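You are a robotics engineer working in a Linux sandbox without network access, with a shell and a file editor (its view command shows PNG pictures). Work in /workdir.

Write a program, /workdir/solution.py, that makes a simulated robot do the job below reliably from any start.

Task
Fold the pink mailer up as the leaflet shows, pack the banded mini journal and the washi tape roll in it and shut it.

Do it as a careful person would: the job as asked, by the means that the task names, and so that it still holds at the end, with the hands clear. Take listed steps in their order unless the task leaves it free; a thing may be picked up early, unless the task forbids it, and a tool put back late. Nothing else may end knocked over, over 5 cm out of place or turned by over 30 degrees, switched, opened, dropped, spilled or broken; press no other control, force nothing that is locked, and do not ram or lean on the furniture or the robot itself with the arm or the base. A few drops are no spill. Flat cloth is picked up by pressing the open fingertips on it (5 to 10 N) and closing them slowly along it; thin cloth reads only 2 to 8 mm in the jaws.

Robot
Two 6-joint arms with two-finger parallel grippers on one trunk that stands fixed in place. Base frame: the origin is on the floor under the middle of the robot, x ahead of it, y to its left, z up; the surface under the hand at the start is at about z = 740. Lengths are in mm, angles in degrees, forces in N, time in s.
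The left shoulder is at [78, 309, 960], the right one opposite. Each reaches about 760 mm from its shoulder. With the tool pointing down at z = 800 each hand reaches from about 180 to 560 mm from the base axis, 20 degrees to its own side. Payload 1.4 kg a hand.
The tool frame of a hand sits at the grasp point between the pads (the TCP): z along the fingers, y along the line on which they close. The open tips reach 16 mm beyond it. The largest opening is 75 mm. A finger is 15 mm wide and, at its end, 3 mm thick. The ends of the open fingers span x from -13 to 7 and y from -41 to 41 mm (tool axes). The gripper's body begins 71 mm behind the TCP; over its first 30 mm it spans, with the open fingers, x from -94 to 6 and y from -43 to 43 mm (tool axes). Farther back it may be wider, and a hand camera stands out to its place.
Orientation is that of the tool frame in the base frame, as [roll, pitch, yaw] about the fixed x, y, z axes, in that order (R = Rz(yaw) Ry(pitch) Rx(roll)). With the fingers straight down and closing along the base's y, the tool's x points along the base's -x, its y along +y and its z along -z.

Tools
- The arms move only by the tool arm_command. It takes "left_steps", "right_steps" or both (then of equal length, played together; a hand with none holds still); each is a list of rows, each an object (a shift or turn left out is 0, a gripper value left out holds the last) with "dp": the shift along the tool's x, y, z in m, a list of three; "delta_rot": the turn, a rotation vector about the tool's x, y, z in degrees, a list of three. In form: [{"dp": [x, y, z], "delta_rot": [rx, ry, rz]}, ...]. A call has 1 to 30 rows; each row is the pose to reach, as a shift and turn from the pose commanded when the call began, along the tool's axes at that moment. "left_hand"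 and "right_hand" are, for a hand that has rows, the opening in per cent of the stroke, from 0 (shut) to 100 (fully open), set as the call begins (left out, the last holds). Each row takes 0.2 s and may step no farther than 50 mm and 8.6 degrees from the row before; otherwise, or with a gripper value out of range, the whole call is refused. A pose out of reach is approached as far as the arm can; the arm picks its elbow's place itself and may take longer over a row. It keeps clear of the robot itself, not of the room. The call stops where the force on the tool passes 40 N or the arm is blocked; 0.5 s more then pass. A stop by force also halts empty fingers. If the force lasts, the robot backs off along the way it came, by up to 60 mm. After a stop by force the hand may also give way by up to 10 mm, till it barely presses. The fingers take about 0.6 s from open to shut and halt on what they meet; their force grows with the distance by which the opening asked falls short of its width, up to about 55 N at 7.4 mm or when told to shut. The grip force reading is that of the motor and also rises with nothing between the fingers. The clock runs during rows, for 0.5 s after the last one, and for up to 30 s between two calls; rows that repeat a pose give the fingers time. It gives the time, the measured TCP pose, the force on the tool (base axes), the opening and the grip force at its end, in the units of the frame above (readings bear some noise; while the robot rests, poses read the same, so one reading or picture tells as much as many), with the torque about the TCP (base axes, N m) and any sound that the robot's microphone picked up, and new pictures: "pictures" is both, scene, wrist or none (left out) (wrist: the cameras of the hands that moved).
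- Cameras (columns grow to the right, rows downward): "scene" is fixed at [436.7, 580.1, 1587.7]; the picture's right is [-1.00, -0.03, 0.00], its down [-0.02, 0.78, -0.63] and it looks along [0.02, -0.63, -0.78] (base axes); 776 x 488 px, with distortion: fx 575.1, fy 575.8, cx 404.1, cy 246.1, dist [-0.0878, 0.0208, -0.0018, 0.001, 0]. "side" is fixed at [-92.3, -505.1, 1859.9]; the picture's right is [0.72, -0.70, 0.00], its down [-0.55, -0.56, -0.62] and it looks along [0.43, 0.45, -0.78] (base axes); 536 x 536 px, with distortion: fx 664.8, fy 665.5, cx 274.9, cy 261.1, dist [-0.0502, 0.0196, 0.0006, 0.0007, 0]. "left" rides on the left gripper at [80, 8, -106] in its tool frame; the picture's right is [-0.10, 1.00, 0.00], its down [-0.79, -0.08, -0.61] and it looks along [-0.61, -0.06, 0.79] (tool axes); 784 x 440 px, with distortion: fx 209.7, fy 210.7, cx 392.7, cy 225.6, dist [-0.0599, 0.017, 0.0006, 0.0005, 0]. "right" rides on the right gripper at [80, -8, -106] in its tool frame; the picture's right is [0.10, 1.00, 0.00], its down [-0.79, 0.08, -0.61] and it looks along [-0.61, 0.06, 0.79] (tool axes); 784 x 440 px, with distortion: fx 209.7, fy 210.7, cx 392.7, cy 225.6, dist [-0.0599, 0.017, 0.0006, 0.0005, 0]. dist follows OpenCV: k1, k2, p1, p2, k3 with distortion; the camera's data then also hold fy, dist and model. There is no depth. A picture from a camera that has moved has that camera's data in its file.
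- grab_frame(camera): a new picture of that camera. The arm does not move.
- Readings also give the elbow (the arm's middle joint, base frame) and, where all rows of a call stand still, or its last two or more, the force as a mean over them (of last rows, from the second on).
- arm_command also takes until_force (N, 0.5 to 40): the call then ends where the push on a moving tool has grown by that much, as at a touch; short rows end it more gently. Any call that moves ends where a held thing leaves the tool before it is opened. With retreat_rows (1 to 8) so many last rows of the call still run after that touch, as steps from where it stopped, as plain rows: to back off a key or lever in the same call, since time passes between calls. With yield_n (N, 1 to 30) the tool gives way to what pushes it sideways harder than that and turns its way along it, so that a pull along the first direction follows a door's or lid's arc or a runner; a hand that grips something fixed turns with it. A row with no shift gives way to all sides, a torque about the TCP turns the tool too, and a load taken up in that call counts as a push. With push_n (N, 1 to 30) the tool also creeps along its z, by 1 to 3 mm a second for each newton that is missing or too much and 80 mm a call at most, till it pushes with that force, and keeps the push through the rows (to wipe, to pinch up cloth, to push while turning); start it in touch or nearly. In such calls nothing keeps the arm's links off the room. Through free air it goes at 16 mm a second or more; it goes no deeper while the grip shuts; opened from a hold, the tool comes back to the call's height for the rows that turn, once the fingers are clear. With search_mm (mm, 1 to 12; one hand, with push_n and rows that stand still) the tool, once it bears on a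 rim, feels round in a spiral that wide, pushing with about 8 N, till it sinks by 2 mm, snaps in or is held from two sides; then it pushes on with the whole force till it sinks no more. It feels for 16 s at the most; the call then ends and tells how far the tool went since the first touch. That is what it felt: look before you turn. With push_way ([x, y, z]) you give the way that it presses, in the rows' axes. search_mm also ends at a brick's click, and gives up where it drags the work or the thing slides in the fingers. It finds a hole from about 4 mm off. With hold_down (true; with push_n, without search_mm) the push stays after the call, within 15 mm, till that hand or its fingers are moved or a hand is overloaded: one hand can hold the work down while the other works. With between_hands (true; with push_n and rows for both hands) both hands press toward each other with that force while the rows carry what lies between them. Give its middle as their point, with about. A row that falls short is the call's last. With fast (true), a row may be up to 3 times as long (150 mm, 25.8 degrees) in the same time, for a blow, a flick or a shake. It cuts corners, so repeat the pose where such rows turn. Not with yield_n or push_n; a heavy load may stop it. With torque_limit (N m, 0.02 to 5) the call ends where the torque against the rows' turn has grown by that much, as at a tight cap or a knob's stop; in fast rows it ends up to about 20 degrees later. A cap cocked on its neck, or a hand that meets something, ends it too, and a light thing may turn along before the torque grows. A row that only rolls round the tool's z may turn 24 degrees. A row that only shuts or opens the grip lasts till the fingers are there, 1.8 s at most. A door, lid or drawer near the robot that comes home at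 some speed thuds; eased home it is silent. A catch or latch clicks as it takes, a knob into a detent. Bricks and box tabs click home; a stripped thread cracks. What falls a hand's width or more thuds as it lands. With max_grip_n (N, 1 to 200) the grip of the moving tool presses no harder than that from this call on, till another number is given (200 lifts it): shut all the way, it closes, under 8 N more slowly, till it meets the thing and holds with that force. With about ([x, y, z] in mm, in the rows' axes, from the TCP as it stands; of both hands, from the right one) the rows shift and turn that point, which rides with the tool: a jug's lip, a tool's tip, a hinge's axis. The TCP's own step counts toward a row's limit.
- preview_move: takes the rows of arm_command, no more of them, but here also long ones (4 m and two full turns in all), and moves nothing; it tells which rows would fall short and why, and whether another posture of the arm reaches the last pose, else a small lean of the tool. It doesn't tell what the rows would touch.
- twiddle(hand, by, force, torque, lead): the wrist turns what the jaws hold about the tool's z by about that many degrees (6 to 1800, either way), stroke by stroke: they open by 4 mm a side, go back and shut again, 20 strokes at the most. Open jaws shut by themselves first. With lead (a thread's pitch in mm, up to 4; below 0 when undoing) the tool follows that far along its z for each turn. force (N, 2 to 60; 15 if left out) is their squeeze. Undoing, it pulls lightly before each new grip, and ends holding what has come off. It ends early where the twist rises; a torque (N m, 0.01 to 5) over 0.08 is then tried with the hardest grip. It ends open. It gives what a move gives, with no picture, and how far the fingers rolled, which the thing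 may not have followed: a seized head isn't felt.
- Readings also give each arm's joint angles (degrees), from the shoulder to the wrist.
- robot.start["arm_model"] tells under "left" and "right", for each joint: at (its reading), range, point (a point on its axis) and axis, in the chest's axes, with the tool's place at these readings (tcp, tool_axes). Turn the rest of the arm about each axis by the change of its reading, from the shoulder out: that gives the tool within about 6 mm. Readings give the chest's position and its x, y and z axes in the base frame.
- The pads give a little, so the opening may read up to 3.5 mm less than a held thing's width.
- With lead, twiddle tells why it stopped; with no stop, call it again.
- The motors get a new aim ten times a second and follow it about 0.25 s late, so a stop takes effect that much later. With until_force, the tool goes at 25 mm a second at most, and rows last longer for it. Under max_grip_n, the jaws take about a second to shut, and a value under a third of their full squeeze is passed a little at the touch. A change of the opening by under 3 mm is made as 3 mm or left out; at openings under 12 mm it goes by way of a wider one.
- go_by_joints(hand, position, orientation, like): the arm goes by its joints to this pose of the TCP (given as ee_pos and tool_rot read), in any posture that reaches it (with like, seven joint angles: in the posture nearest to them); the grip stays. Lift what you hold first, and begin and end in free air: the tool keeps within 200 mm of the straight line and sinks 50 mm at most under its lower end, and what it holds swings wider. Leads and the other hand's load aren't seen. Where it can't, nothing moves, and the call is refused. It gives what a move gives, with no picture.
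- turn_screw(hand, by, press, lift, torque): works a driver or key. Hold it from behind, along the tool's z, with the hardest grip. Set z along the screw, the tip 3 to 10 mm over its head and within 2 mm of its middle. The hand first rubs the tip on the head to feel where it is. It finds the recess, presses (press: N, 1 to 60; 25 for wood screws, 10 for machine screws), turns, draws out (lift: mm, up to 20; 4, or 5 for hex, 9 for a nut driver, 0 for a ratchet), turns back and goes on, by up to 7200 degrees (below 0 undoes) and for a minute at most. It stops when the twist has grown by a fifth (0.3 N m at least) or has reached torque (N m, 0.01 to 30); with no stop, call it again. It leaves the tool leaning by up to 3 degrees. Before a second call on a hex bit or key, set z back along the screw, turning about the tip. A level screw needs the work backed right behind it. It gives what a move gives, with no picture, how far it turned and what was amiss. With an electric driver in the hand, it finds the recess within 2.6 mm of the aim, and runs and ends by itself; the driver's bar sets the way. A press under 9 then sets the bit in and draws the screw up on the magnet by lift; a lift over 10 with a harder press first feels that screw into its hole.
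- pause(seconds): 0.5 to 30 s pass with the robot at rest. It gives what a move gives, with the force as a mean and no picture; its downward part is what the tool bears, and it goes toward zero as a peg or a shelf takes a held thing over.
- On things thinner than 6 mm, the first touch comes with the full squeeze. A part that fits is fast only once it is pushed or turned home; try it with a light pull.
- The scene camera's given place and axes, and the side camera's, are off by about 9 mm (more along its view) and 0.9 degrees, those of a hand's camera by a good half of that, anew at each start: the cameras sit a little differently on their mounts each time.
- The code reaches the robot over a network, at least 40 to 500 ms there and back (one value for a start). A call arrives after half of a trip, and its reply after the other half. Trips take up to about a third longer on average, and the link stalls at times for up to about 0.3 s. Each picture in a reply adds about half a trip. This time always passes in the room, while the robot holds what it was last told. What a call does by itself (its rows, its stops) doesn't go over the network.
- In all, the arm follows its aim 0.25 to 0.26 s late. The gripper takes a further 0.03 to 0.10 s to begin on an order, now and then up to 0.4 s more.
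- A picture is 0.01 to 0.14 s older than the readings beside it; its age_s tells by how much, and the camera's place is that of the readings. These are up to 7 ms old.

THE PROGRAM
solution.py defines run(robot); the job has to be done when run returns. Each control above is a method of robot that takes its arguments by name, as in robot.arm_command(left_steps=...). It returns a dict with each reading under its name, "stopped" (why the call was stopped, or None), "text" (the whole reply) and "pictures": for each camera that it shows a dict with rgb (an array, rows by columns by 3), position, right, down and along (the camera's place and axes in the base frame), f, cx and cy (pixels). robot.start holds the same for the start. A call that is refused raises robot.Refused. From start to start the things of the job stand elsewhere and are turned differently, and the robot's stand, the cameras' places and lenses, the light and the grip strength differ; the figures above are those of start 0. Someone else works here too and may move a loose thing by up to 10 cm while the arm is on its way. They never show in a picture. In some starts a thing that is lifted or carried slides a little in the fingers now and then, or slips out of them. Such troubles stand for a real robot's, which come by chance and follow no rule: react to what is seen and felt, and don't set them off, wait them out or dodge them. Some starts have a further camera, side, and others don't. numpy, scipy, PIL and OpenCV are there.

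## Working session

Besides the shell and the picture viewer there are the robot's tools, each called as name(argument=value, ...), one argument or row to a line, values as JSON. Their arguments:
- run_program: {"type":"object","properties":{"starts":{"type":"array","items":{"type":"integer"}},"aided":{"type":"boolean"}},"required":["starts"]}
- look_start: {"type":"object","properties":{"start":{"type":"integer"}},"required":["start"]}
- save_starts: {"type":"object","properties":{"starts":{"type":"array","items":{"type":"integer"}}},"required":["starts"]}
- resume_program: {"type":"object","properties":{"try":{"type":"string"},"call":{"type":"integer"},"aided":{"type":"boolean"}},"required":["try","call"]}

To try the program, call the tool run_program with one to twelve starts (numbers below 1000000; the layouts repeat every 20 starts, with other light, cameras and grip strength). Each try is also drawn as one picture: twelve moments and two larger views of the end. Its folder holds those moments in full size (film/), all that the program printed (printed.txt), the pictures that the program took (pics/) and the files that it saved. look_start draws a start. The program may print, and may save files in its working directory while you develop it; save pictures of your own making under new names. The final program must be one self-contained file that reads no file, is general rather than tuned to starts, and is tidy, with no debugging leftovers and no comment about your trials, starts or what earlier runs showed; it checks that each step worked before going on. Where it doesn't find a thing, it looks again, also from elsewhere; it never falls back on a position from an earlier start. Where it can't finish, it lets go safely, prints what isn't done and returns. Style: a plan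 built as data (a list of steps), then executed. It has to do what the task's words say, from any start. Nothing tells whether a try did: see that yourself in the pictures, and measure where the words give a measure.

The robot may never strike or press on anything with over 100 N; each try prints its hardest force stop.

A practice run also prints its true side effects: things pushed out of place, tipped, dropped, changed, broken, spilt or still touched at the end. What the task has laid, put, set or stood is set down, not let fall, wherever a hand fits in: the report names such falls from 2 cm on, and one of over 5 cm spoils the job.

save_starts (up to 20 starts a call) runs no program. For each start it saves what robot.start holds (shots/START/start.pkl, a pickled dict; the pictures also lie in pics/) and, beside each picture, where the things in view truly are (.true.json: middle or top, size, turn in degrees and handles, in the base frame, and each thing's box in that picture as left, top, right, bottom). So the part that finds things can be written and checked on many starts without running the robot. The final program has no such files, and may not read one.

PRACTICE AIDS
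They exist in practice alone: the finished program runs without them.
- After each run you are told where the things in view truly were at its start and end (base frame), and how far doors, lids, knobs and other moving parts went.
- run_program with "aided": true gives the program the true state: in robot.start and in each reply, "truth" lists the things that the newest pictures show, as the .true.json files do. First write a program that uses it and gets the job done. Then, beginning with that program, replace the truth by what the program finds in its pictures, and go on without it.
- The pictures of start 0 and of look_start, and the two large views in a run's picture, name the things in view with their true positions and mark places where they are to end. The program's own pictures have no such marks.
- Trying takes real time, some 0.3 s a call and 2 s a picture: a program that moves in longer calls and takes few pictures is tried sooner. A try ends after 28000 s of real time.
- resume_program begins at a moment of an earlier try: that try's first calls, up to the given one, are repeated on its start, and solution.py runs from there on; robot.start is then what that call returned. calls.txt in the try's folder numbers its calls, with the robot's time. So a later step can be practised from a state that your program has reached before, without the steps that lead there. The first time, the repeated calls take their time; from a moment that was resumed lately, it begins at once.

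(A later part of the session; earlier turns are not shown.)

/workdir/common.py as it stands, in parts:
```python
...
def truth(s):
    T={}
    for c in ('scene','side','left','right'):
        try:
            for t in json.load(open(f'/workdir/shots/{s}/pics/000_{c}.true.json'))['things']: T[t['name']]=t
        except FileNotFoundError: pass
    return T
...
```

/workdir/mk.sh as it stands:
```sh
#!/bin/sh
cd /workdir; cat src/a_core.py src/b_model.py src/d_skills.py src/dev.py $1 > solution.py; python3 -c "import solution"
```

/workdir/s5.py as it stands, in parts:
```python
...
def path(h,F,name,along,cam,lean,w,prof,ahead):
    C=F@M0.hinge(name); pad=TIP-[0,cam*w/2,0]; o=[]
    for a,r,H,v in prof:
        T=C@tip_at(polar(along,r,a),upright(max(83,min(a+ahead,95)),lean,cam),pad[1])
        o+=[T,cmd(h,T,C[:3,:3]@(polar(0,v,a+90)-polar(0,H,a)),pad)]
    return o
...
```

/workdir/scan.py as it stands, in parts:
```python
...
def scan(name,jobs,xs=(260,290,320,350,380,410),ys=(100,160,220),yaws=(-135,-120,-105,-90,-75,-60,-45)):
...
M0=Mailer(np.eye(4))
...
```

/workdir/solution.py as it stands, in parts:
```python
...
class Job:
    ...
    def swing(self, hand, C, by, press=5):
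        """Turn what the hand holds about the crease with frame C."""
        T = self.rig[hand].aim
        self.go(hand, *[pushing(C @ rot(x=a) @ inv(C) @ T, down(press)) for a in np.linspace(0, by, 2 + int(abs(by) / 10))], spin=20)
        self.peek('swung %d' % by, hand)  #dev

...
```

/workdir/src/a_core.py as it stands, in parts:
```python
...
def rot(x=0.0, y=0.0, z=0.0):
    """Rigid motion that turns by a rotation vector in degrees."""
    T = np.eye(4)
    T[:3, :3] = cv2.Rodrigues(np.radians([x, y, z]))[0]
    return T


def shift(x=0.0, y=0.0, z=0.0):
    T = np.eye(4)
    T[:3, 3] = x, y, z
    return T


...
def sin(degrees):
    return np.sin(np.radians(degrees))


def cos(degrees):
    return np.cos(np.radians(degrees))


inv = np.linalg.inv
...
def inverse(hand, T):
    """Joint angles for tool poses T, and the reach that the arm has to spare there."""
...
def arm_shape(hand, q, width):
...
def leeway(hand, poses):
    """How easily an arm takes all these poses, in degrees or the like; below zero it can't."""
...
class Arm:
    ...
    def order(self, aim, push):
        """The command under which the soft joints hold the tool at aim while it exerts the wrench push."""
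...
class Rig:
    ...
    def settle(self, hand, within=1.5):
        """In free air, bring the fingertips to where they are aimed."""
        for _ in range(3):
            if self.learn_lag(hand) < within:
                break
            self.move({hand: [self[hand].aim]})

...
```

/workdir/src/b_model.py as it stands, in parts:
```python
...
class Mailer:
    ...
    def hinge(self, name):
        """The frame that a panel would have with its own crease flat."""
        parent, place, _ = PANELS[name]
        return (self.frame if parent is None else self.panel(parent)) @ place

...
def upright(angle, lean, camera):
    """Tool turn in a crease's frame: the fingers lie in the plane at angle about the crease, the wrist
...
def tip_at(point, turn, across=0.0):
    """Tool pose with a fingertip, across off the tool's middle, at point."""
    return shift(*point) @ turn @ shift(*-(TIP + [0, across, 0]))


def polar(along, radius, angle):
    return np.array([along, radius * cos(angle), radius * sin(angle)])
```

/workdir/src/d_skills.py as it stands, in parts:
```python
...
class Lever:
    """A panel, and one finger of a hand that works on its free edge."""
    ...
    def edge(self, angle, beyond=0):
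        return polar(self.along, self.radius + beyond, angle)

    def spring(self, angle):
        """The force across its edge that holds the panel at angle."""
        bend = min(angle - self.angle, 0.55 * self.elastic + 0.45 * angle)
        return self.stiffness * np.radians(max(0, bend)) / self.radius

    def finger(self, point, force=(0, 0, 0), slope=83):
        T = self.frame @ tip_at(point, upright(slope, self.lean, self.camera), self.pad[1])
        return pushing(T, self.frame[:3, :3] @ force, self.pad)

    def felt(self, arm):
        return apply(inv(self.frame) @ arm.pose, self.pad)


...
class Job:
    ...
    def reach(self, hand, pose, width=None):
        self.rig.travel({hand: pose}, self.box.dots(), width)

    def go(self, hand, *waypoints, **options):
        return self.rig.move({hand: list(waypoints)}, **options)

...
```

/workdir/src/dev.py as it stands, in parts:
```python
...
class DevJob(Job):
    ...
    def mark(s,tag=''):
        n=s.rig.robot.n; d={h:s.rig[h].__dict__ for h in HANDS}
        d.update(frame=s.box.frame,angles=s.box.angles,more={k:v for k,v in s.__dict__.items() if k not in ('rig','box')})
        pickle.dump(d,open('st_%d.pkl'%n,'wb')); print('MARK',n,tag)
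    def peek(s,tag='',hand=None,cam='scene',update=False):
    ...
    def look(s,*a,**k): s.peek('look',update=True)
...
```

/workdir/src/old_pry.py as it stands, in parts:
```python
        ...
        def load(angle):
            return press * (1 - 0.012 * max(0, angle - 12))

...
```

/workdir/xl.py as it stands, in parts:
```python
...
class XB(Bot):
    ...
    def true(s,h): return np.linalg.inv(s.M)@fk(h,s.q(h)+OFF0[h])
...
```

View /workdir/start0/pics/000_scene.png

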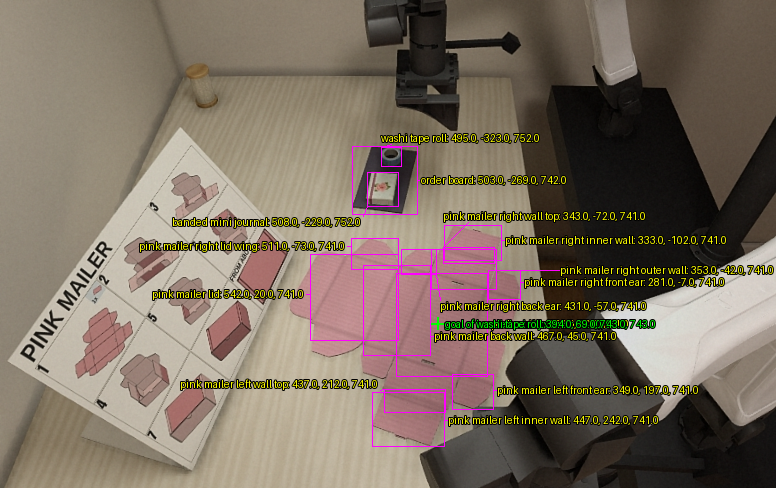

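```bash
cd /workdir; cat scan.py; cat src/old_pry.py; ls runs | tail -20; ls v | head -80; python3 -c "
import json
d=json.load(open('shots/0/pics/000_scene.true.json')) if __import__('os').path.exists('shots/0/pics/000_scene.true.json') else None
print(json.dumps(d)[:1800])"
```

```text
import numpy as np
exec(open('src/a_core.py').read()); exec(open('src/b_model.py').read())
np.set_printoptions(precision=1, suppress=True, linewidth=200)
BALLS=hand_shape(40)[-25:]
def margins(h,T):
    q,spare=inverse(h,T); P=np.einsum('...ij,kj->...ki',T[...,:3,:3],BALLS[:,:3])+T[...,None,:3,3]
    return np.concatenate([np.minimum(q-JOINT_LOW,JOINT_HIGH-q),spare[...,None]/2,(off_beam(P)-BALLS[:,3]).min(-1)[...,None]/3],-1)
def best(F,variants):
    b=(-999,'')
    for h,Ts in variants:
        m=margins(h,F@np.array(Ts)).min(0); k=m.argmin()
        if m[k]>b[0]: b=(m[k],('123456rg' if h=='left' else 'ABCDEFRG')[k])
    return b
def scan(name,jobs,xs=(260,290,320,350,380,410),ys=(100,160,220),yaws=(-135,-120,-105,-90,-75,-60,-45)):
    print(name,'x=',xs)
    for yaw in yaws:
        row=[]
        for y in ys:
            o=[]
            for x in xs:
                b=min(best(on_table(x,y,yaw),v) for v in jobs)
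                o.append('%3d%s'%(max(-99,b[0]),b[1]) if b[0]>-10 else '   '+b[1])
            row.append('y%d'%y+''.join(o))
        print('  %4d'%yaw,' |'.join(row))
M0=Mailer(np.eye(4))
import pickle,itertools
_st=pickle.load(open('shots/0/start.pkl','rb')); ARM={h:Arm(h,_st) for h in HANDS}
def cmd(h,T,F=(0,0,0),at=TIP): return ARM[h].order(*pushing(T,F,at))
def apart(TL,TR,wl=0,wr=0):
    A=arm_shape('left',inverse('left',TL)[0],wl); B=arm_shape('right',inverse('right',TR)[0],wr)
    return (np.linalg.norm(A[:,None,:3]-B[:,:3],axis=2)-A[:,None,3]-B[:,3]).min()
def holder(h,X,Y,heading,lean,spin=0): return tip_at((X,Y,CARD),rot(z=heading*SIDE[h])@rot(x=lean)@rot(z=90+spin*SIDE[h])@DOWN)
def bear(h,T,force):
    out=T[:3,3]-[60,-300*SIDE[h],T[2,3]]
    for sl in np.arange(0,.21,.04):
        p=np.array([0,0,-force])+out/np.linalg.norm(out)*sl*force; tr=np.linalg.norm(gap(T,cmd(h,T,p))[:3])
        if tr<100: break
    p=p*min(1,100/tr); return cmd(h,T,p),p
def room(T,w,M,skip=0):
    b=hand_shape(w); b=b[b[:,2]<16-skip]; P=apply(T,b[:,:3]); return min((cKDTree(M.dots()).query(P)[0]-b[:,3]).min(),(P[:,2]-M.frame[2,3]-b[:,3]).min())
    def load_share(self, hand):
        """Where the table bears on the open fingers: +1 on the one at +y, -1 on the other."""
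        arm = self.rig[hand]
        R = arm.pose[:3, :3]
        moment = arm.torque - np.cross(R @ TIP, arm.force)
        return moment @ np.cross(R[:, 1], [0, 0, 1]) / max(arm.force[2], 5) / (arm.width / 2)

    def pry(self, hand, name, along, radius, camera, lean=20, roll=24, press=26, grip=7.5):
        """Lift a flat panel: one fingertip stands on the card behind the crease, the other pinches the edge, the hand rolls."""
        C = Mailer(self.box.frame).hinge(name)
        edge = apply(inv(C) @ self.box.panel(name), [along, radius, 0])
        width = min(74, edge[1] + 18)
        foot = edge[1] + 4.5 - width

        def stand(angle, opening, height=0, force=0):
            T = C @ tip_at((along, foot, CARD / 2 + height), upright(90 + angle, lean, camera), camera * opening / 2)
            return pushing(T, down(force), TIP + [0, camera * opening / 2, 0])

        def load(angle):
            return press * (1 - 0.012 * max(0, angle - 12))

        angle = -2
        self.reach(hand, stand(angle, width, edge[2] + 30)[0], width)
        self.go(hand, stand(angle, width, edge[2] + 9), speed=50)
        self.rig.settle(hand, 1)
        self.go(hand, stand(angle, width, -2), stand(angle, width, 0, press), speed=14)
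        for _ in range(6):
            share = camera * self.load_share(hand)
            print('  share %.2f' % share, end='')  #dev
            if -0.1 < share < (0.6 if edge[2] < 5 else 2):
                break
            angle += 0.8 * np.clip(0.25 - share, -1, 1)
            self.go(hand, stand(angle, width, 0, press))
        self.go(hand, stand(angle, width - 5, 0, press), width=0, max_grip_n=grip, dwell=8)
        self.peek('pinched', hand)  #dev
        held = self.rig[hand].width
        if held > 40:
            self.go(hand, *[stand(a, held, 0, load(a)) for a in np.linspace(angle, roll, 5)[1:]], spin=15)
            self.peek('rolled', hand)  #dev
            held = self.rig[hand].width
            self.go(hand, stand(roll / 2, held, 0, load(0) * 0.8), spin=20)
        self.go(hand, stand(roll / 2, held, 0, 3), stand(roll / 2, held, 3), stand(roll / 3, held, 25),
                width=min(STROKE, held + 14), speed=40)

023_start0
024_start0
025_start0
026_start0
027_start0
028_start0
029_start0
030_start0
031_start0
032_start0
033_start0
034_start0
035_start0
036_start0
037_start0
038_start0
039_start0
040_start0
041_start0
042_start0
all0.png
all1.png
all2.png
all3.png
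blank.png
blank_raw.png
leaf.png
m.png
m2.png
{"time_s": 0.0, "things": [{"name": "pink mailer", "centre": [390.0, 70.0, 741.0], "size": [176.0, 103.0, 3.0], "yaw": -108.0, "tilt": 0, "foot_top_z": [740.0, 743.0], "box": [396, 273, 487, 376]}, {"name": "banded mini journal", "centre": [508.0, -229.0, 752.0], "size": [53.0, 74.0, 16.0], "yaw": -5.0, "tilt": 0, "foot_top_z": [744.0, 760.0], "box": [367, 172, 398, 206]}, {"name": "pink mailer inside", "top": [394.0, 69.0, 743.0], "size": [132.0, 76.0], "yaw": -108.0}, {"name": "washi tape roll", "centre": [495.0, -323.0, 752.0], "size": [42.0, 42.0, 16.0], "yaw": 171.0, "tilt": 0, "foot_top_z": [744.0, 760.0], "box": [381, 147, 401, 166]}, {"name": "order board", "centre": [503.0, -269.0, 742.0], "size": [100.0, 180.0, 4.0], "yaw": -9.0, "tilt": 0, "foot_top_z": [740.0, 744.0], "box": [352, 146, 417, 214]}, {"name": "pink mailer right inner wall", "centre": [333.0, -102.0, 741.0], "handles": [[327.0, -122.0, 741.0]], "moves": "turns", "axis": [-0.95, 0.31, 0.0], "pivot": [342.0, -75.0, 741.0], "now": -0.0, "shut_open": [90.0, 0.0], "box": [444, 225, 501, 260]}, {"name": "pink mailer right wall top", "centre": [343.0, -72.0, 741.0], "moves": "turns", "axis": [-0.95, 0.31, 0.0], "pivot": [344.0, -69.0, 741.0], "now": -0.0, "shut_open": [90.0, 0.0], "box": [443, 247, 494, 263]}, {"name": "pink mailer right back ear", "centre": [431.0, -57.0, 741.0], "handles": [[422.0, -72.0, 741.0]], "moves": "turns", "axis": [-0.95, 0.31, 0.0], "pivot": [441.0, -36.0, 741.0], "now": 0.0, "shut_open": [90.0, 0.0], "box": [401, 249, 436, 274]}, {"name": "pink mailer right outer wall", "centre": [353.0, -42.0, 741.0], "moves": "turns", "axis": [-0.95, 0.31, 0.0], "pivot": [362.0, -14.0, 741.0], "now": -0.0, "shut_open": [90.0, 0.0], "box": [431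, 249, 496, 289]}, {"name": "pink mailer righ
```

```bash
cd /workdir; cat > e14.py <<'E'
def nick(j,hand,lever,thrust,over=6,goal=35):
    r=j.rig; arm=r[hand]
    def P(t): j.peek(t,hand); print('      L',r['left'].force, 'pad',lever.felt(arm), 'slope %.1f'%np.degrees(np.arctan2(*(-(inv(lever.frame)@arm.pose)[[2,1],2]))))
    foot = lever.edge(0) * (1, 1, 0); s=90+over
    j.reach(hand, lever.finger(foot + (0, 5, 35),slope=s)[0], lever.width)
    j.go(hand, lever.finger(foot + (0, 5, 12),slope=s), speed=50); r.settle(hand, 1)
    j.go(hand, lever.finger(foot + (0, 5, -3),slope=s), lever.finger(foot + (0, 5, -1), (0, 0, -3),s),
              lever.finger(foot + (0, 0, -1), (0, -3, -3),s), lever.finger(foot + (0, 0, -1), (0, -thrust, -6),s), speed=14); P('thrust')
    bias=lever.felt(arm)-foot; bias[2]=0
    j.go(hand,*[lever.finger(lever.edge(a)+bias, (0,-thrust*cos(a),lever.spring(a)+1.5-thrust*sin(a)*0.5),s+a*0.8) for a in np.linspace(0,goal,6)],speed=40); P(goal)
    j.peek('pic',cam=hand)
    j.go(hand, lever.finger(lever.edge(goal+7, 3),slope=s+20), lever.finger(lever.edge(goal+7, 3) + (0, 5, 15),slope=s+10), speed=60); j.look()
def run(robot):
    j=DevJob(robot,('042_start0',38))
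    lv=Lever(j.box,'front',-40,57.5,-1,15)
    for a in (0,35):
        T=j.rig['right'].order(*lv.finger(lv.edge(a),(0,-9*cos(a),0),96+0.8*a))
        A=arm_shape('left',inverse('left',j.rig['left'].command)[0],0); B=arm_shape('right',inverse('right',T)[0],28)
        print(a,leeway('right',[T]),(np.linalg.norm(A[:,None,:3]-B[:,:3],axis=2)-A[:,None,3]-B[:,3]).min())
    nick(j,'right',lv,9); j.mark()
E
./mk.sh e14.py
```

```text
(no output)
```

resume_program(
  try="042_start0",
  call=38,
  aided=true,
)

```text
start 0: the program ran to its end; ended at 84 s after 12 calls; force stops 0; side effects: mailer is still touched; mailer front is still touched; picture: runs/043_start0/film.png
truly, at the start (base frame, mm): pink mailer middle [390.0, 70.0, 741.0], turned -108.0 degrees; banded mini journal middle [508.0, -229.0, 752.0], turned -5.0 degrees; pink mailer inside top [394.0, 69.0, 743.0], turned -108.0 degrees; washi tape roll middle [495.0, -323.0, 752.0], turned 171.0 degrees; order board middle [503.0, -269.0, 742.0], turned -9.0 degrees; pink mailer right inner wall middle [333.0, -102.0, 741.0], turned to -0.0 degrees (shut 90.0, open 0.0); pink mailer right wall top middle [343.0, -72.0, 741.0], turned to -0.0 degrees (shut 90.0, open 0.0); pink mailer right back ear middle [431.0, -57.0, 741.0], turned to 0.0 degrees (shut 90.0, open 0.0); pink mailer right outer wall middle [353.0, -42.0, 741.0], turned to -0.0 degrees (shut 90.0, open 0.0); pink mailer right lid wing middle [511.0, -73.0, 741.0], turned to 0.0 degrees (shut 90.0, open 0.0); pink mailer right front ear middle [281.0, -7.0, 741.0], turned to -0.0 degrees (shut 90.0, open 0.0); pink mailer left front ear middle [349.0, 197.0, 741.0], turned to -0.0 degrees (shut 90.0, open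 0.0); pink mailer back wall middle [467.0, 45.0, 741.0], turned to -0.0 degrees (shut 90.0, open 0.0); pink mailer left inner wall middle [447.0, 242.0, 741.0], turned to -0.0 degrees (shut 90.0, open 0.0); pink mailer lid middle [542.0, 20.0, 741.0], turned to -0.0 degrees (shut 90.0, open 0.0); pink mailer left wall top middle [437.0, 212.0, 741.0], turned to -0.0 degrees (shut 90.0, open 0.0)
truly, at the end (base frame, mm): pink mailer middle [358.0, 169.0, 741.0], turned -90.0 degrees; banded mini journal middle [508.0, -229.0, 752.0], turned -5.0 degrees; pink mailer inside top [362.0, 169.0, 743.0], turned -90.0 degrees; washi tape roll middle [495.0, -323.0, 752.0], turned 171.0 degrees; pink mailer front wall middle [278.0, 168.0, 741.0], turned to 0.0 degrees (shut 90.0, open 0.0); pink mailer back wall middle [439.0, 169.0, 741.0], turned to 0.0 degrees (shut 90.0, open 0.0); pink mailer right front ear middle [280.0, 61.0, 742.0], turned to 0.1 degrees (shut 90.0, open 0.0); pink mailer right outer wall middle [359.0, 51.0, 742.0], turned to 0.2 degrees (shut 90.0, open 0.0); pink mailer right back ear middle [438.0, 62.0, 742.0], turned to 0.1 degrees (shut 90.0, open 0.0); pink mailer left outer wall middle [357.0, 286.0, 742.0], turned to 0.6 degrees (shut 90.0, open 0.0); pink mailer left back ear middle [436.0, 277.0, 742.0], turned to 0.1 degrees (shut 90.0, open 0.0); pink mailer right wall top middle [359.0, 19.0, 742.0], turned to 0.0 degrees (shut 90.0, open 0.0); pink mailer lid middle [517.0, 170.0, 742.0], turned to 0.0 degrees (shut 90.0, open 0.0); pink mailer left front ear middle [278.0, 275.0, 742.0], turned to 0.1 degrees (shut 90.0, open 0.0); pink mailer left wall top middle [357.0, 319.0, 743.0], turned to 7.0 degrees (shut 90.0, open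 0.0); pink mailer right inner wall middle [360.0, -13.0, 742.0], turned to 0.0 degrees (shut 90.0, open 0.0)
truly, parts that move: pink mailer right inner wall turns from 90 (shut) to 0 (open) degrees: -0 at the start, -0 to -0 on the way, 0 at the end; pink mailer right wall top turns from 90 (shut) to 0 (open) degrees: -0 at the start, -0 to -0 on the way, 0 at the end; pink mailer right back ear turns from 90 (shut) to 0 (open) degrees: 0 at the start, 0 to 0.1 on the way, 0.1 at the end; pink mailer right outer wall turns from 90 (shut) to 0 (open) degrees: -0 at the start, -0 to 0.2 on the way, 0.2 at the end; pink mailer right lid wing turns from 90 (shut) to 0 (open) degrees: 0 at the start, 0 to 0.2 on the way, 0.2 at the end; pink mailer right front ear turns from 90 (shut) to 0 (open) degrees: -0 at the start, -0 to 0.1 on the way, 0.1 at the end; pink mailer left front ear turns from 90 (shut) to 0 (open) degrees: -0 at the start, -0 to 0.1 on the way, 0.1 at the end; pink mailer back wall turns from 90 (shut) to 0 (open) degrees: -0 at the start, -0 to -0 on the way, 0 at the end
0 30.50122330873137 -3.7963246374340827
35 0.002880711106115541 -9.476262213074904
44 !! right hand out of reach, approached as far as the arm can: row 13 (row 13: the arm would meet the other arm; short by 12.0 mm and 2.0 degrees)
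45 thrust | err [0. 0. 0.] F [ 6.1 -4.4  4.9] w 27.8
      L [ 6.  -0.2 18.6] pad [-36.7  27.5   0.8] slope 89.8
46 !! right hand out of reach, approached as far as the arm can: row 1 (row 1: the arm would meet the other arm; short by 13.0 mm and 1.0 degrees)
47 35 | err [0. 0. 0.] F [ 1.5 -2.7  3.7] w 27.8
      L [ 4.1 -1.  18.7] pad [-36.4  27.5   1.1] slope 89.9
48 pic 
49 !! right hand out of reach, approached as far as the arm can: row 1 (row 1: the arm would meet the other arm; short by 6.0 mm and 5.0 degrees)
50 look lt=7
MARK 50
```

```bash
cd /workdir
awk '/def lift|def ease/{p=1} /^# ----|def load_share|def pry/{p=0} p' runs/030_start0/solution.py | head -70; tail -22 runs/030_start0/solution.py; cat runs/030_start0/printed.txt | head -40
```

```text
    def lift(self, hand, name, along, radius, camera, goal, lean=0, stiffness=350, thrust=8, width=45):
        """Raise a flat panel: one pad bears against its edge and carries it round the crease."""
        arm, double = self.rig[hand], 3.5 * name.endswith('inner')
        C = Mailer(self.box.frame).hinge(name) @ shift(y=-double)
        radius += double
        pad = TIP - [0, camera * width / 2, 0]

        def finger(point, force=(0, 0, 0)):
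            return pushing(C @ tip_at(point, upright(83, lean, camera), pad[1]), C[:3, :3] @ force, pad)

        def contact(angle):
            sunk = np.interp(angle, [40, 80], [2, 14])
            return polar(along, radius, angle) - polar(0, sunk, max(angle, 83)) + polar(0, sin(angle), angle - 90)

        def bearing(angle, lead):
            spring = stiffness * np.radians(min(angle, 5.5 + 0.45 * angle)) / np.linalg.norm(contact(angle)[1:])
            along_panel = thrust * np.interp(angle, [25, 80], [1, 0.2])
            return finger(contact(angle) + polar(0, lead, angle + 90), polar(0, spring, angle + 90) - polar(0, along_panel, angle))

        self.reach(hand, finger((along, radius + 5, 35))[0], width)
        self.go(hand, finger((along, radius + 5, 8)), speed=50)
        self.rig.settle(hand, 1)
        self.go(hand, finger((along, radius + 5, -3)), finger((along, radius + 5, -1), (0, 0, -3)),
                finger((along, radius, -1), (0, -2, -3)), finger((along, radius, -1), (0, -thrust - 1, -2.5)), speed=14)
        self.peek('thrust', hand)  #dev
        last, lead = 0, 3
        for angle in list(np.linspace(0, goal, 2 + goal // 25)[1:]) + [goal] * 3:
            self.go(hand, *[bearing(a, lead) for a in np.linspace(last, angle, 2 + int((angle - last) / 8))[1:]], speed=35)
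            self.peek('lifted %d lead %.0f' % (angle, lead), hand)  #dev
            behind = (contact(angle) - apply(inv(C) @ arm.pose, pad)) @ polar(0, 1, angle + 90)
            last, lead = angle, np.clip(lead + 0.9 * behind, -10, 45)
            if angle == goal and behind < 2:
                break
        return C, contact, finger

    def ease(self, hand, way, start, rest):
        """Follow a panel back as it springs from start to rest, and leave it."""
        C, contact, finger = way
        path = [finger(contact(a)) for a in np.linspace(start, rest, 4)[1:]]
        away = contact(rest) + (0, 12, 0)
        self.go(hand, *path, finger(away), finger(away + (0, 8, 50)), speed=70)


                if update: s.box.angles[n]=a
        if 'pink mailer' in t:
            m=t['pink mailer']; mid=np.array(m['centre'][:2]); F=on_table(*mid,m['yaw']); d=place_of(inv(s.box.frame)@F)
            if np.abs(d).max()>=1.5 or m['tilt']>1: o.append('moved %s'%d+(' tilt %s'%m['tilt'] if m['tilt']>1 else ''))
            if update: s.box.frame=F
        if hand:
            a=s.rig[hand]; R=s.box.frame[:3,:3].T
            o.append('| err %s F %s w %.1f'%(R@(apply(a.pose,TIP)-apply(a.aim,TIP)),R@a.force,a.width))
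        print(s.rig.robot.n,tag,' '.join(o))
    def look(s,*a,**k): s.peek('look',update=True)
    def dump(s): pickle.dump(s.rig.robot.log,open('log.pkl','wb'))
def run(robot):
    j=DevJob(robot,('029_start0',4))
    w=j.lift('left','left inner',25,56.9,-1,58,stiffness=130); j.ease('left',w,58,20)
    j.unhold('right'); j.look(); j.park('right'); j.mark()
    j.bite('left','left inner',25,56.9,-1,-8,52)
    j.carry('left',(290,180,-85)); j.peek('carried','left')
    j.let_go('left'); j.look(); j.mark()
    j.hold('right',5,-25); j.mark()
    w=j.lift('left','back',-99,55,1,75,lean=-10,width=36); j.ease('left',w,75,30)
    j.unhold('right'); j.look(); j.mark()
    j.dump()
11 thrust | err [ 3.5  3.7 -1.6] F [-9.7  7.3  0.4] w 45.8
13 lifted 19 lead 3 lt=9 li=9 | err [ 1.   3.9 -3.8] F [-8.2  6.8 -0.4] w 45.5
15 lifted 38 lead 3 lt=18 li=17 | err [-2.5  4.  -6.4] F [-6.6 -3.5  2. ] w 45.5
17 lifted 58 lead 6 lt=20 li=38 | err [-5.7  4.2  0.7] F [-4.7 -3.4  2.9] w 45.2
20 look lt=5 li=15
MARK 21 
  bite depth 18.7 skew 32 locked 15.2
Traceback (most recent call last):
  File "solution.py", line 634, in run
    j.bite('left','left inner',25,56.9,-1,-8,52)
    ~~~~~~^^^^^^^^^^^^^^^^^^^^^^^^^^^^^^^^^^^^^^
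  File "solution.py", line 492, in bite
    self.reach(hand, back_off(T, depth + 35), locked + 18)
    ~~~~~~~~~~^^^^^^^^^^^^^^^^^^^^^^^^^^^^^^^^^^^^^^^^^^^^
  File "solution.py", line 424, in reach
    self.rig.travel({hand: pose}, self.box.dots(), width)
    ~~~~~~~~~~~~~~~^^^^^^^^^^^^^^^^^^^^^^^^^^^^^^^^^^^^^^
  File "solution.py", line 303, in travel
    raise Trouble('the %s hand cannot reach its place' % hand)
<run_path>.Trouble: the left hand cannot reach its place
```

```bash
cd /workdir; cat > s8.py <<'E'
from scan import *
def tilt(pivot,a): return shift(y=pivot)@rot(x=a)@shift(y=-pivot)
def grasp(name,along,r,cam,lean,ang,depth=20): return M0.hinge(name)@tip_at(polar(along,r-depth,ang),upright(ang,lean,cam))
def handle(side,lean,cam,along=0):
    return M0.hinge(side+' inner')@tip_at(polar(along,37,52),upright(52,lean,cam))
xs=(300,330,360,390,420); ys=(100,160,215); yaws=(-110,-100,-90,-80)
for lean in (15,30):
  scan('R front lean %d: tilted bite + swing'%lean,[[('right',[tilt(261,-20)@grasp('front',-50,57.5,-1,lean,35)@shift(z=-d) for d in (0,55)]+[grasp('front',-50,57.5,-1,lean,a) for a in (80,110,140)])]],xs,ys,yaws)
scan('L handle',[[('left',[tilt(261,a)@handle('left',12,-1) for a in (0,-20)])]],xs,ys,yaws)
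scan('R handle, back up',[[('right',[tilt(-53,a)@handle('right',-10,1) for a in (0,35)])]],xs,ys,yaws)
scan('L back ear',[[('left',[tilt(-53,35)@grasp('back',-110,53,1,-25,35)@shift(z=-d) for d in (0,55)]+[grasp('back',-110,53,1,-25,a) for a in (80,110,140)])]],xs,ys,yaws)
E
python3 s8.py
```

```text
R front lean 15: tilted bite + swing x= (300, 330, 360, 390, 420)
  -110 y100 -2G  7G  4R -8R   R |y160 -2G  1R   R   R   R |y215 -7R   R   R   R   R
  -100 y100  3G -6D   D   R   R |y160 -5R   R   R   R   R |y215   R   R   R   R   R
   -90 y100   D   D   R   R   R |y160   R   R   R   R   R |y215   R   R   R   R   R
   -80 y100   D   R   R   R   R |y160   R   R   R   R   R |y215   R   R   R   R   R
R front lean 30: tilted bite + swing x= (300, 330, 360, 390, 420)
  -110 y100 -3G  6G 16G 23G 10R |y160 -3G  6G 16G 11R -1R |y215 -3G  6G 10R -2R   R
  -100 y100  2G 12G 16R  1R   R |y160  2G 12G  2R   R   R |y215  2G  0R   R   R   R
   -90 y100  5G  6D   D   R   R |y160  5G -6R   R   R   R |y215   R   R   R   R   R
   -80 y100 -7D   D   R   R   R |y160   R   R   R   R   R |y215   R   R   R   R   R
L handle x= (300, 330, 360, 390, 420)
  -110 y100  74  14 -84   4   r |y160  04 -64   4   4   r |y215 -64   4   4   4   r
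  -100 y100 174 134  84  14   4 |y160  94  54  04 -94   4 |y215  24 -24   4   4   4
   -90 y100  5g 15g 204 164 114 |y160  5g 154 114  74  14 |y215 104  74  34 -24   4
   -80 y100 -6g  1g 11g 21g 264 |y160 -6g  1g 11g 194 164 |y215  6g  9g 134 104  64
R handle, back up x= (300, 330, 360, 390, 420)
  -110 y100 -6G -6G -6G -2G  7G |y160 -6G -6G -6G -2G  7G |y215 -6G -6G -6G -2G  7G
  -100 y100 -6G -6G  0G  9G 19G |y160 -6G -6G  0G  9G 19G |y215 -6G -6G  0G  9G 19G
   -90 y100 -5G  4G 14G 24G 34G |y160 -5G  4G 14G 24G 32R |y215 -5G  4G 14G 24G 24R
   -80 y100 10G 20G 30G 23R  8R |y160 10G 20G 30G 16R  1R |y215 10G 20G 21R  7R -6R
L back ear x= (300, 330, 360, 390, 420)
  -110 y100 -24   4   4   4   r |y160 -64   4   4   4   r |y215   4   4   4   4   r
  -100 y100  54  04 -64   4   4 |y160  14 -34   4   4   4 |y215 -34 -94   4   4   4
   -90 y100  24  94  44  04 -94 |y160  4g  44  04 -64   4 |y215  24 -14 -64   4   4
   -80 y100   4   4  04  94  54 |y160 -8g  1g  84  44  04 |y215 -2g  4g  24 -24 -84
```

```bash
cd /workdir; cat lay.py | head -40; cat common.py; python3 -c "
from common import *
for s in range(20):
    t=truth(s); print(s,[ (k[:6],t[k]['centre'][:2],t[k]['yaw']) for k in ('pink mailer','order board') if k in t], [k for k in t if not k.startswith('pink') and k not in ('order board','banded mini journal','washi tape roll')])
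"
```

```text
from common import *
exec(open('lib0.py').read())
S=0.36; xs=np.arange(800,0,-1/S); ys=np.arange(600,-480,-1/S); Y,X=np.meshgrid(ys,xs); out=[]
for s in range(20):
    T=truth(s); d=start(s); p=d['pictures']['side' if s not in (10,13) else 'scene']
    uv=project(p,np.stack([X,Y,X*0+741],-1)).astype(np.float32); im=cv2.remap(p['rgb'],uv[...,0],uv[...,1],cv2.INTER_LINEAR)[...,::-1].copy()
    px=lambda x,y:(int((600-y)*S),int((800-x)*S))
    for y in (300,-300): cv2.circle(im,px(60,y),4,(0,0,255),-1); cv2.circle(im,px(60,y),int(534*S),(0,0,255),1)
    cv2.putText(im,str(s),(5,20),0,0.6,(255,0,0),2); out.append(im)
    m=T['pink mailer']; M=np.linalg.inv(pose(m['centre'],rv([0,0,m['yaw']])))
    j=np.array(T['banded mini journal']['centre']); t=np.array(T['washi tape roll']['centre']); u=(j-t)/np.linalg.norm(j-t); v=np.array([-u[1],u[0],0]); c=j-40*u
    C=np.array([(M@np.r_[c+a*90*u+b*50*v,1])[:2] for a in (-1,1) for b in (-1,1)]); print(s,m['centre'][:2],m['yaw'],'board minX',C[C[:,0].argmin()].round(),'centre',(M@np.r_[c,1])[:2].round())
cv2.imwrite('v/m.png',np.vstack([np.hstack(out[i:i+4]) for i in range(0,20,4)]))
import json,pickle,numpy as np,cv2
def truth(s):
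    T={}
    for c in ('scene','side','left','right'):
        try:
            for t in json.load(open(f'/workdir/shots/{s}/pics/000_{c}.true.json'))['things']: T[t['name']]=t
        except FileNotFoundError: pass
    return T
def start(s): return pickle.load(open(f'/workdir/shots/{s}/start.pkl','rb'))
def project(p,P):
    P=np.asarray(P,float); d=P-np.asarray(p['position'])
    z=d@np.asarray(p['along']); x=d@np.asarray(p['right'])/z; y=d@np.asarray(p['down'])/z
    k1,k2,p1,p2,k3=p['dist']; r2=x*x+y*y; g=1+k1*r2+k2*r2*r2+k3*r2**3
    xd=x*g+2*p1*x*y+p2*(r2+2*x*x); yd=y*g+p1*(r2+2*y*y)+2*p2*x*y
    return np.stack([p['f']*xd+p['cx'],p['fy']*yd+p['cy']],-1)
0 [('pink m', [390.0, 70.0], -108.0), ('order ', [503.0, -269.0], -9.0)] []
1 [('pink m', [373.0, 236.0], -127.0)] []
2 [('pink m', [291.0, 130.0], -55.0)] []
3 [('pink m', [379.0, -17.0], -102.0), ('order ', [386.0, -323.0], 96.0)] []
4 [('pink m', [291.0, 92.0], -105.0)] []
5 [('pink m', [305.0, 217.0], -126.0)] []
6 [('pink m', [235.0, 214.0], -99.0)] []
7 [('pink m', [325.0, 184.0], -60.0)] []
8 [('pink m', [328.0, 178.0], -75.0), ('order ', [376.0, -148.0], 172.0)] []
9 [('pink m', [312.0, 171.0], -74.0)] []
10 [('pink m', [364.0, 108.0], -19.0)] []
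11 [('pink m', [382.0, 48.0], -107.0), ('order ', [373.0, -224.0], -76.0)] []
12 [('pink m', [401.0, 212.0], -120.0)] []
13 [('pink m', [341.0, 152.0], -84.0), ('order ', [338.0, -198.0], -95.0)] []
14 [('pink m', [407.0, 151.0], -72.0), ('order ', [536.0, -109.0], 128.0)] []
15 [('pink m', [297.0, 228.0], -97.0), ('order ', [331.0, -131.0], -25.0)] []
16 [('pink m', [428.0, 204.0], -94.0), ('order ', [386.0, -109.0], -142.0)] []
17 [('pink m', [381.0, 169.0], -66.0), ('order ', [385.0, -158.0], 179.0)] []
18 [('pink m', [335.0, 160.0], -117.0), ('order ', [456.0, -123.0], 112.0)] []
19 [('pink m', [260.0, 226.0], -88.0), ('order ', [258.0, -75.0], 79.0)] []
```

View /workdir/v/m.png

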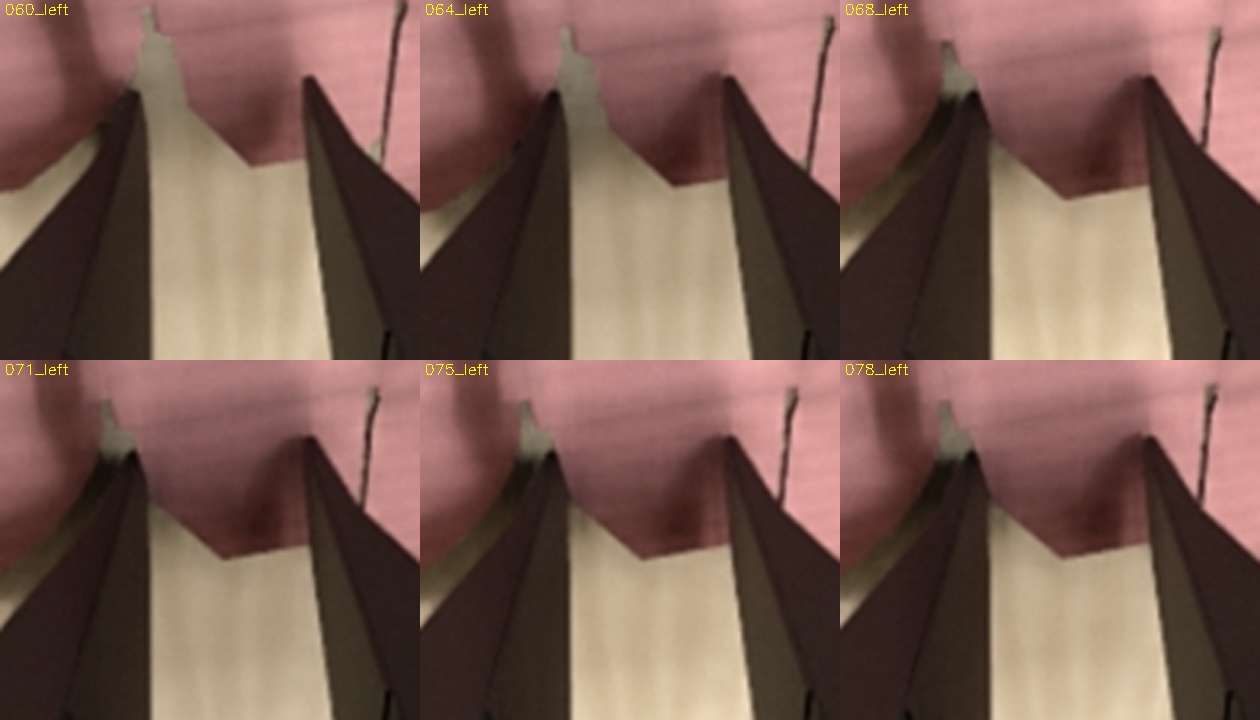

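```bash
cd /workdir; python3 lay.py > /dev/null; python3 -c "
import cv2; im=cv2.imread('v/m.png'); print(im.shape); cv2.imwrite('v/lay.png',im)"
```

```text
(1440, 1556, 3)
```

View /workdir/v/m.png

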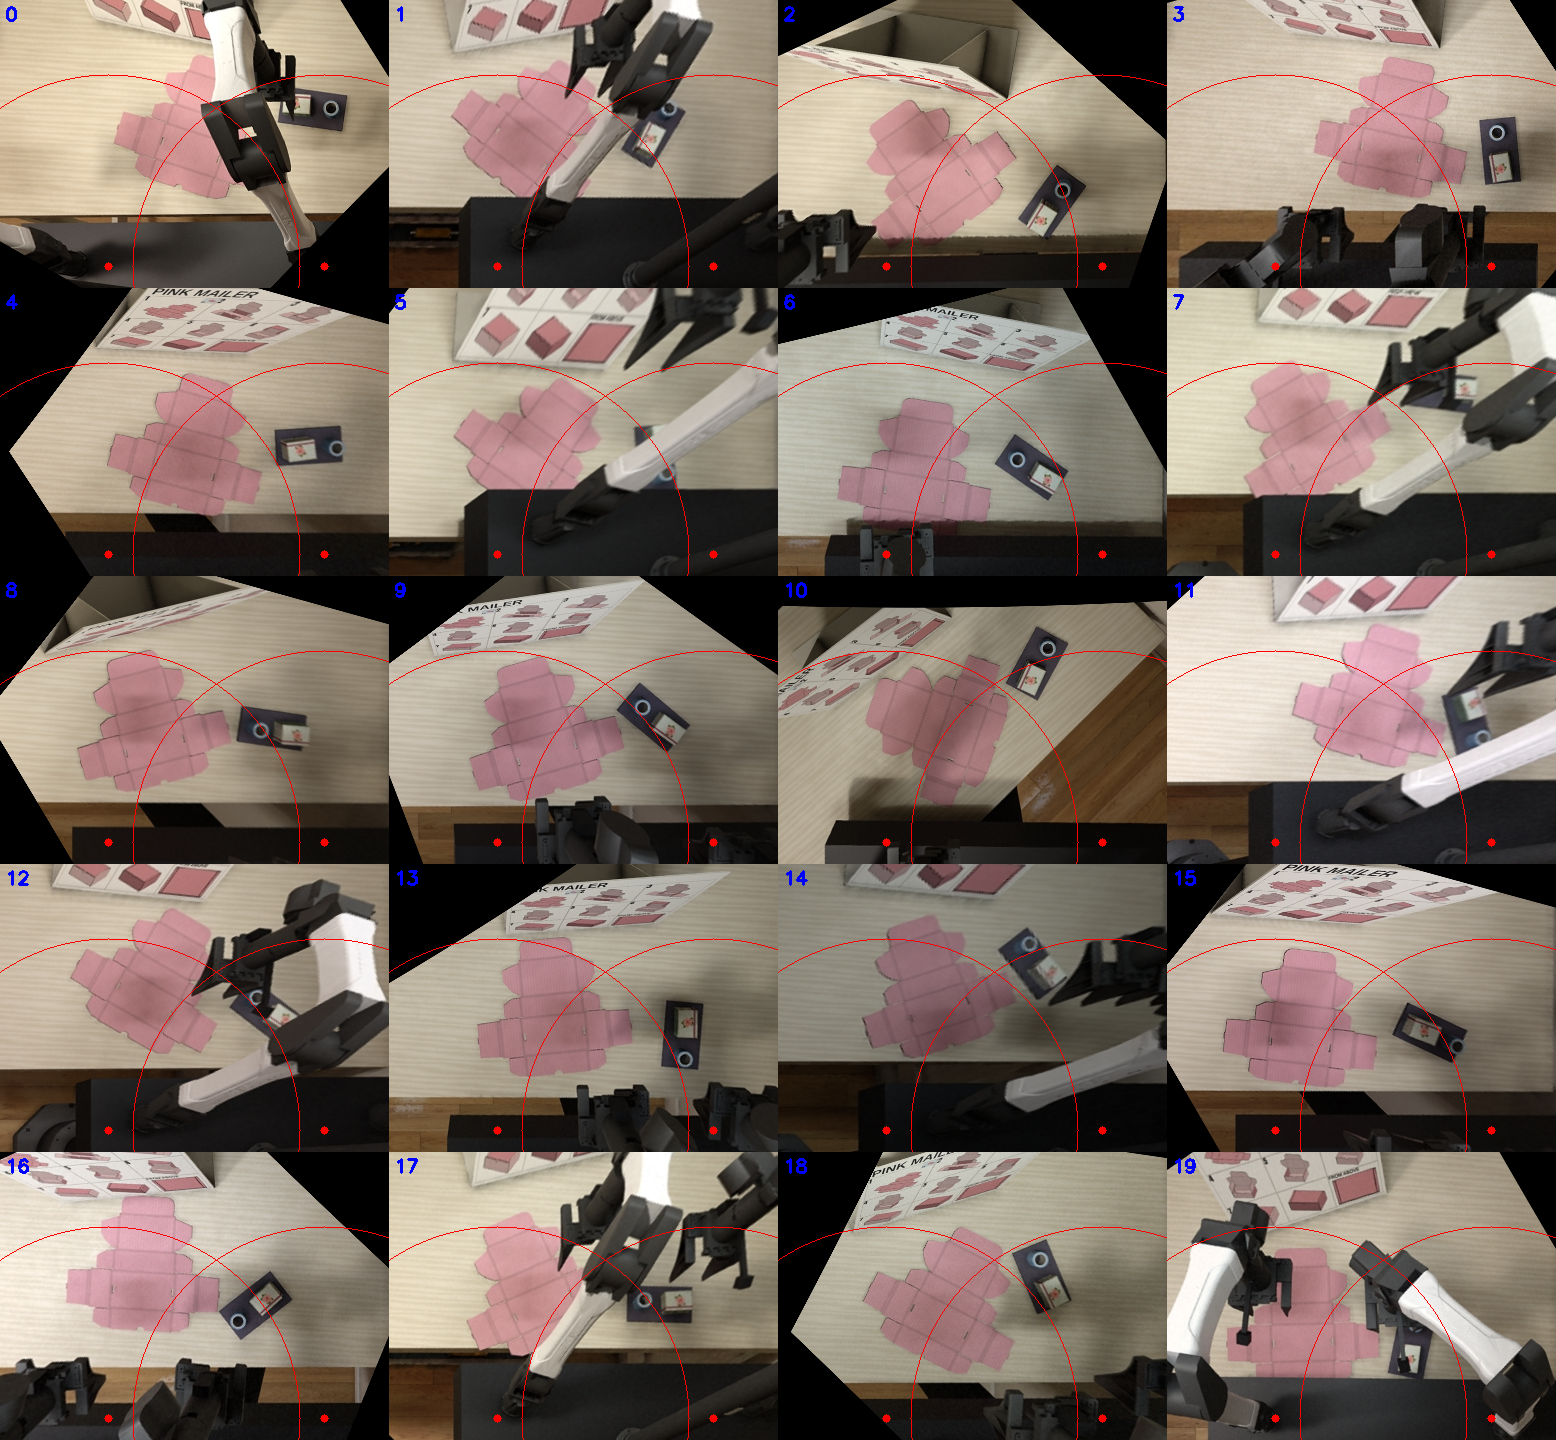

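```bash
cd /workdir; cat > s9.py <<'E'
from scan import *
def tilt(pivot,a): return shift(y=pivot)@rot(x=a)@shift(y=-pivot)
def grasp(name,along,r,cam,lean,ang,depth=20): return M0.hinge(name)@tip_at(polar(along,r-depth,ang),upright(ang,lean,cam))
def handle(side,lean,cam,along=0):
    return M0.hinge(side+' inner')@tip_at(polar(along,37,52),upright(52,lean,cam))
xs=(260,290,320,350,380); ys=(100,160,215); yaws=(-120,-105,-90,-75,-60)
for cam,lean in ((-1,-35),(1,45)):
  scan('R back ear cam %d lean %d bite'%(cam,lean),[[('right',[tilt(-109,30)@grasp('back',115,50,cam,lean,25)@shift(z=-d) for d in (0,55)])]],xs,ys,yaws)
  scan('   swing 90..140',[[('right',[grasp('back',115,50,cam,lean,a) for a in (90,115,140)])]],xs,ys,yaws)
scan('L handle back up',[[('left',[tilt(-109,30)@handle('left',-5,-1)])]],xs,ys,yaws)
E
python3 s9.py
```

```text
R back ear cam -1 lean -35 bite x= (260, 290, 320, 350, 380)
  -120 y100   F   F   F   F   F |y160   F   F   F   F   F |y215   F   F   F   F   F
  -105 y100   F   F   F   F   F |y160   F   F   F   F   F |y215   F   F   F   F   F
   -90 y100  0F  2F  4F  2D -7D |y160   F -8F -5F -3F -6D |y215   F   F   F   F   D
   -75 y100 -4D   D   D   D   R |y160 -4D   D   D   D   R |y215 -9D   D   R   R   R
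   -60 y100   D   D   R   R   R |y160   D   R   R   R   R |y215   R   R   R   R   R
   swing 90..140 x= (260, 290, 320, 350, 380)
  -120 y100   F   F   F   F   F |y160   F   F   F   F   F |y215   F   F   F   F   F
  -105 y100   F   F   F   F   F |y160   F   F   F   F   F |y215   F   F   F   F   F
   -90 y100 -9D -3F  0F  1F  3F |y160   F   F -9F -7F -5F |y215   F   F   F   F   F
   -75 y100  8G 15F 17F 19F 21F |y160  4F  7F  9F 11F 13F |y215 -2F  0F  2F  5F  7F
   -60 y100 22G 32G 26R 11R -2R |y160 22G 24F 15R  1R   R |y215 15F 15R  2R   R   R
R back ear cam 1 lean 45 bite x= (260, 290, 320, 350, 380)
  -120 y100  2G 12G 22G 32G 36E |y160  2G 12G 22G 32G 40E |y215  2G 12G 22G 32G 42G
  -105 y100 26G 33E 33E 33E 31D |y160 26G 35E 35E 34E 34E |y215 26G 36G 37E 36E 34R
   -90 y100 23D 16D  8D  0D   D |y160 31D 23D 15D  2D   D |y215 33E 25R 11R -2R   R
   -75 y100 -9D   D   D   R   R |y160   D   D   R   R   R |y215   D   R   R   R   R
   -60 y100   D   R   R   R   R |y160   R   R   R   R   R |y215   R   R   R   R   R
   swing 90..140 x= (260, 290, 320, 350, 380)
  -120 y100   G   G   G   G -3G |y160   G   G   G   G -3G |y215   G   G   G   G -3G
  -105 y100   G   G   G  0G  9G |y160   G   G   G  0G  9G |y215   G   G   G  0G  9G
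   -90 y100   G -3G  6G 12D 17D |y160   G -3G  6G 16G 25D |y215   G -3G  6G 16G 26G
   -75 y100  5G 12D 18D 24D 30D |y160  5G 15G 24D 29D 25R |y215  5G 15G 25G 25R 12R
   -60 y100 22G 31F 29R 15R  0R |y160 22G 29R 16R  2R   R |y215 22G 13R  1R   R   R
L handle back up x= (260, 290, 320, 350, 380)
  -120 y100 29g 324 304 264 224 |y160 244 224 194 164 124 |y215 154 134 104  64  14
  -105 y100  3g 13g 23g 33g 43g |y160 13g 19g 27g 334 324 |y215 244 244 244 234 214
   -90 y100 -6g -6g  0g  9g 19g |y160  1g  1g  3g 10g 20g |y215 14g 19g 20g 23g 30g
   -75 y100 -6g -6g -6g -6g -1g |y160 -6g -6g -6g -6g -1g |y215  3g  4g  4g  4g  5g
   -60 y100 -6g -6g -6g -6g -6g |y160 -6g -6g -6g -6g -6g |y215 -6g -6g -6g -6g -6g
```

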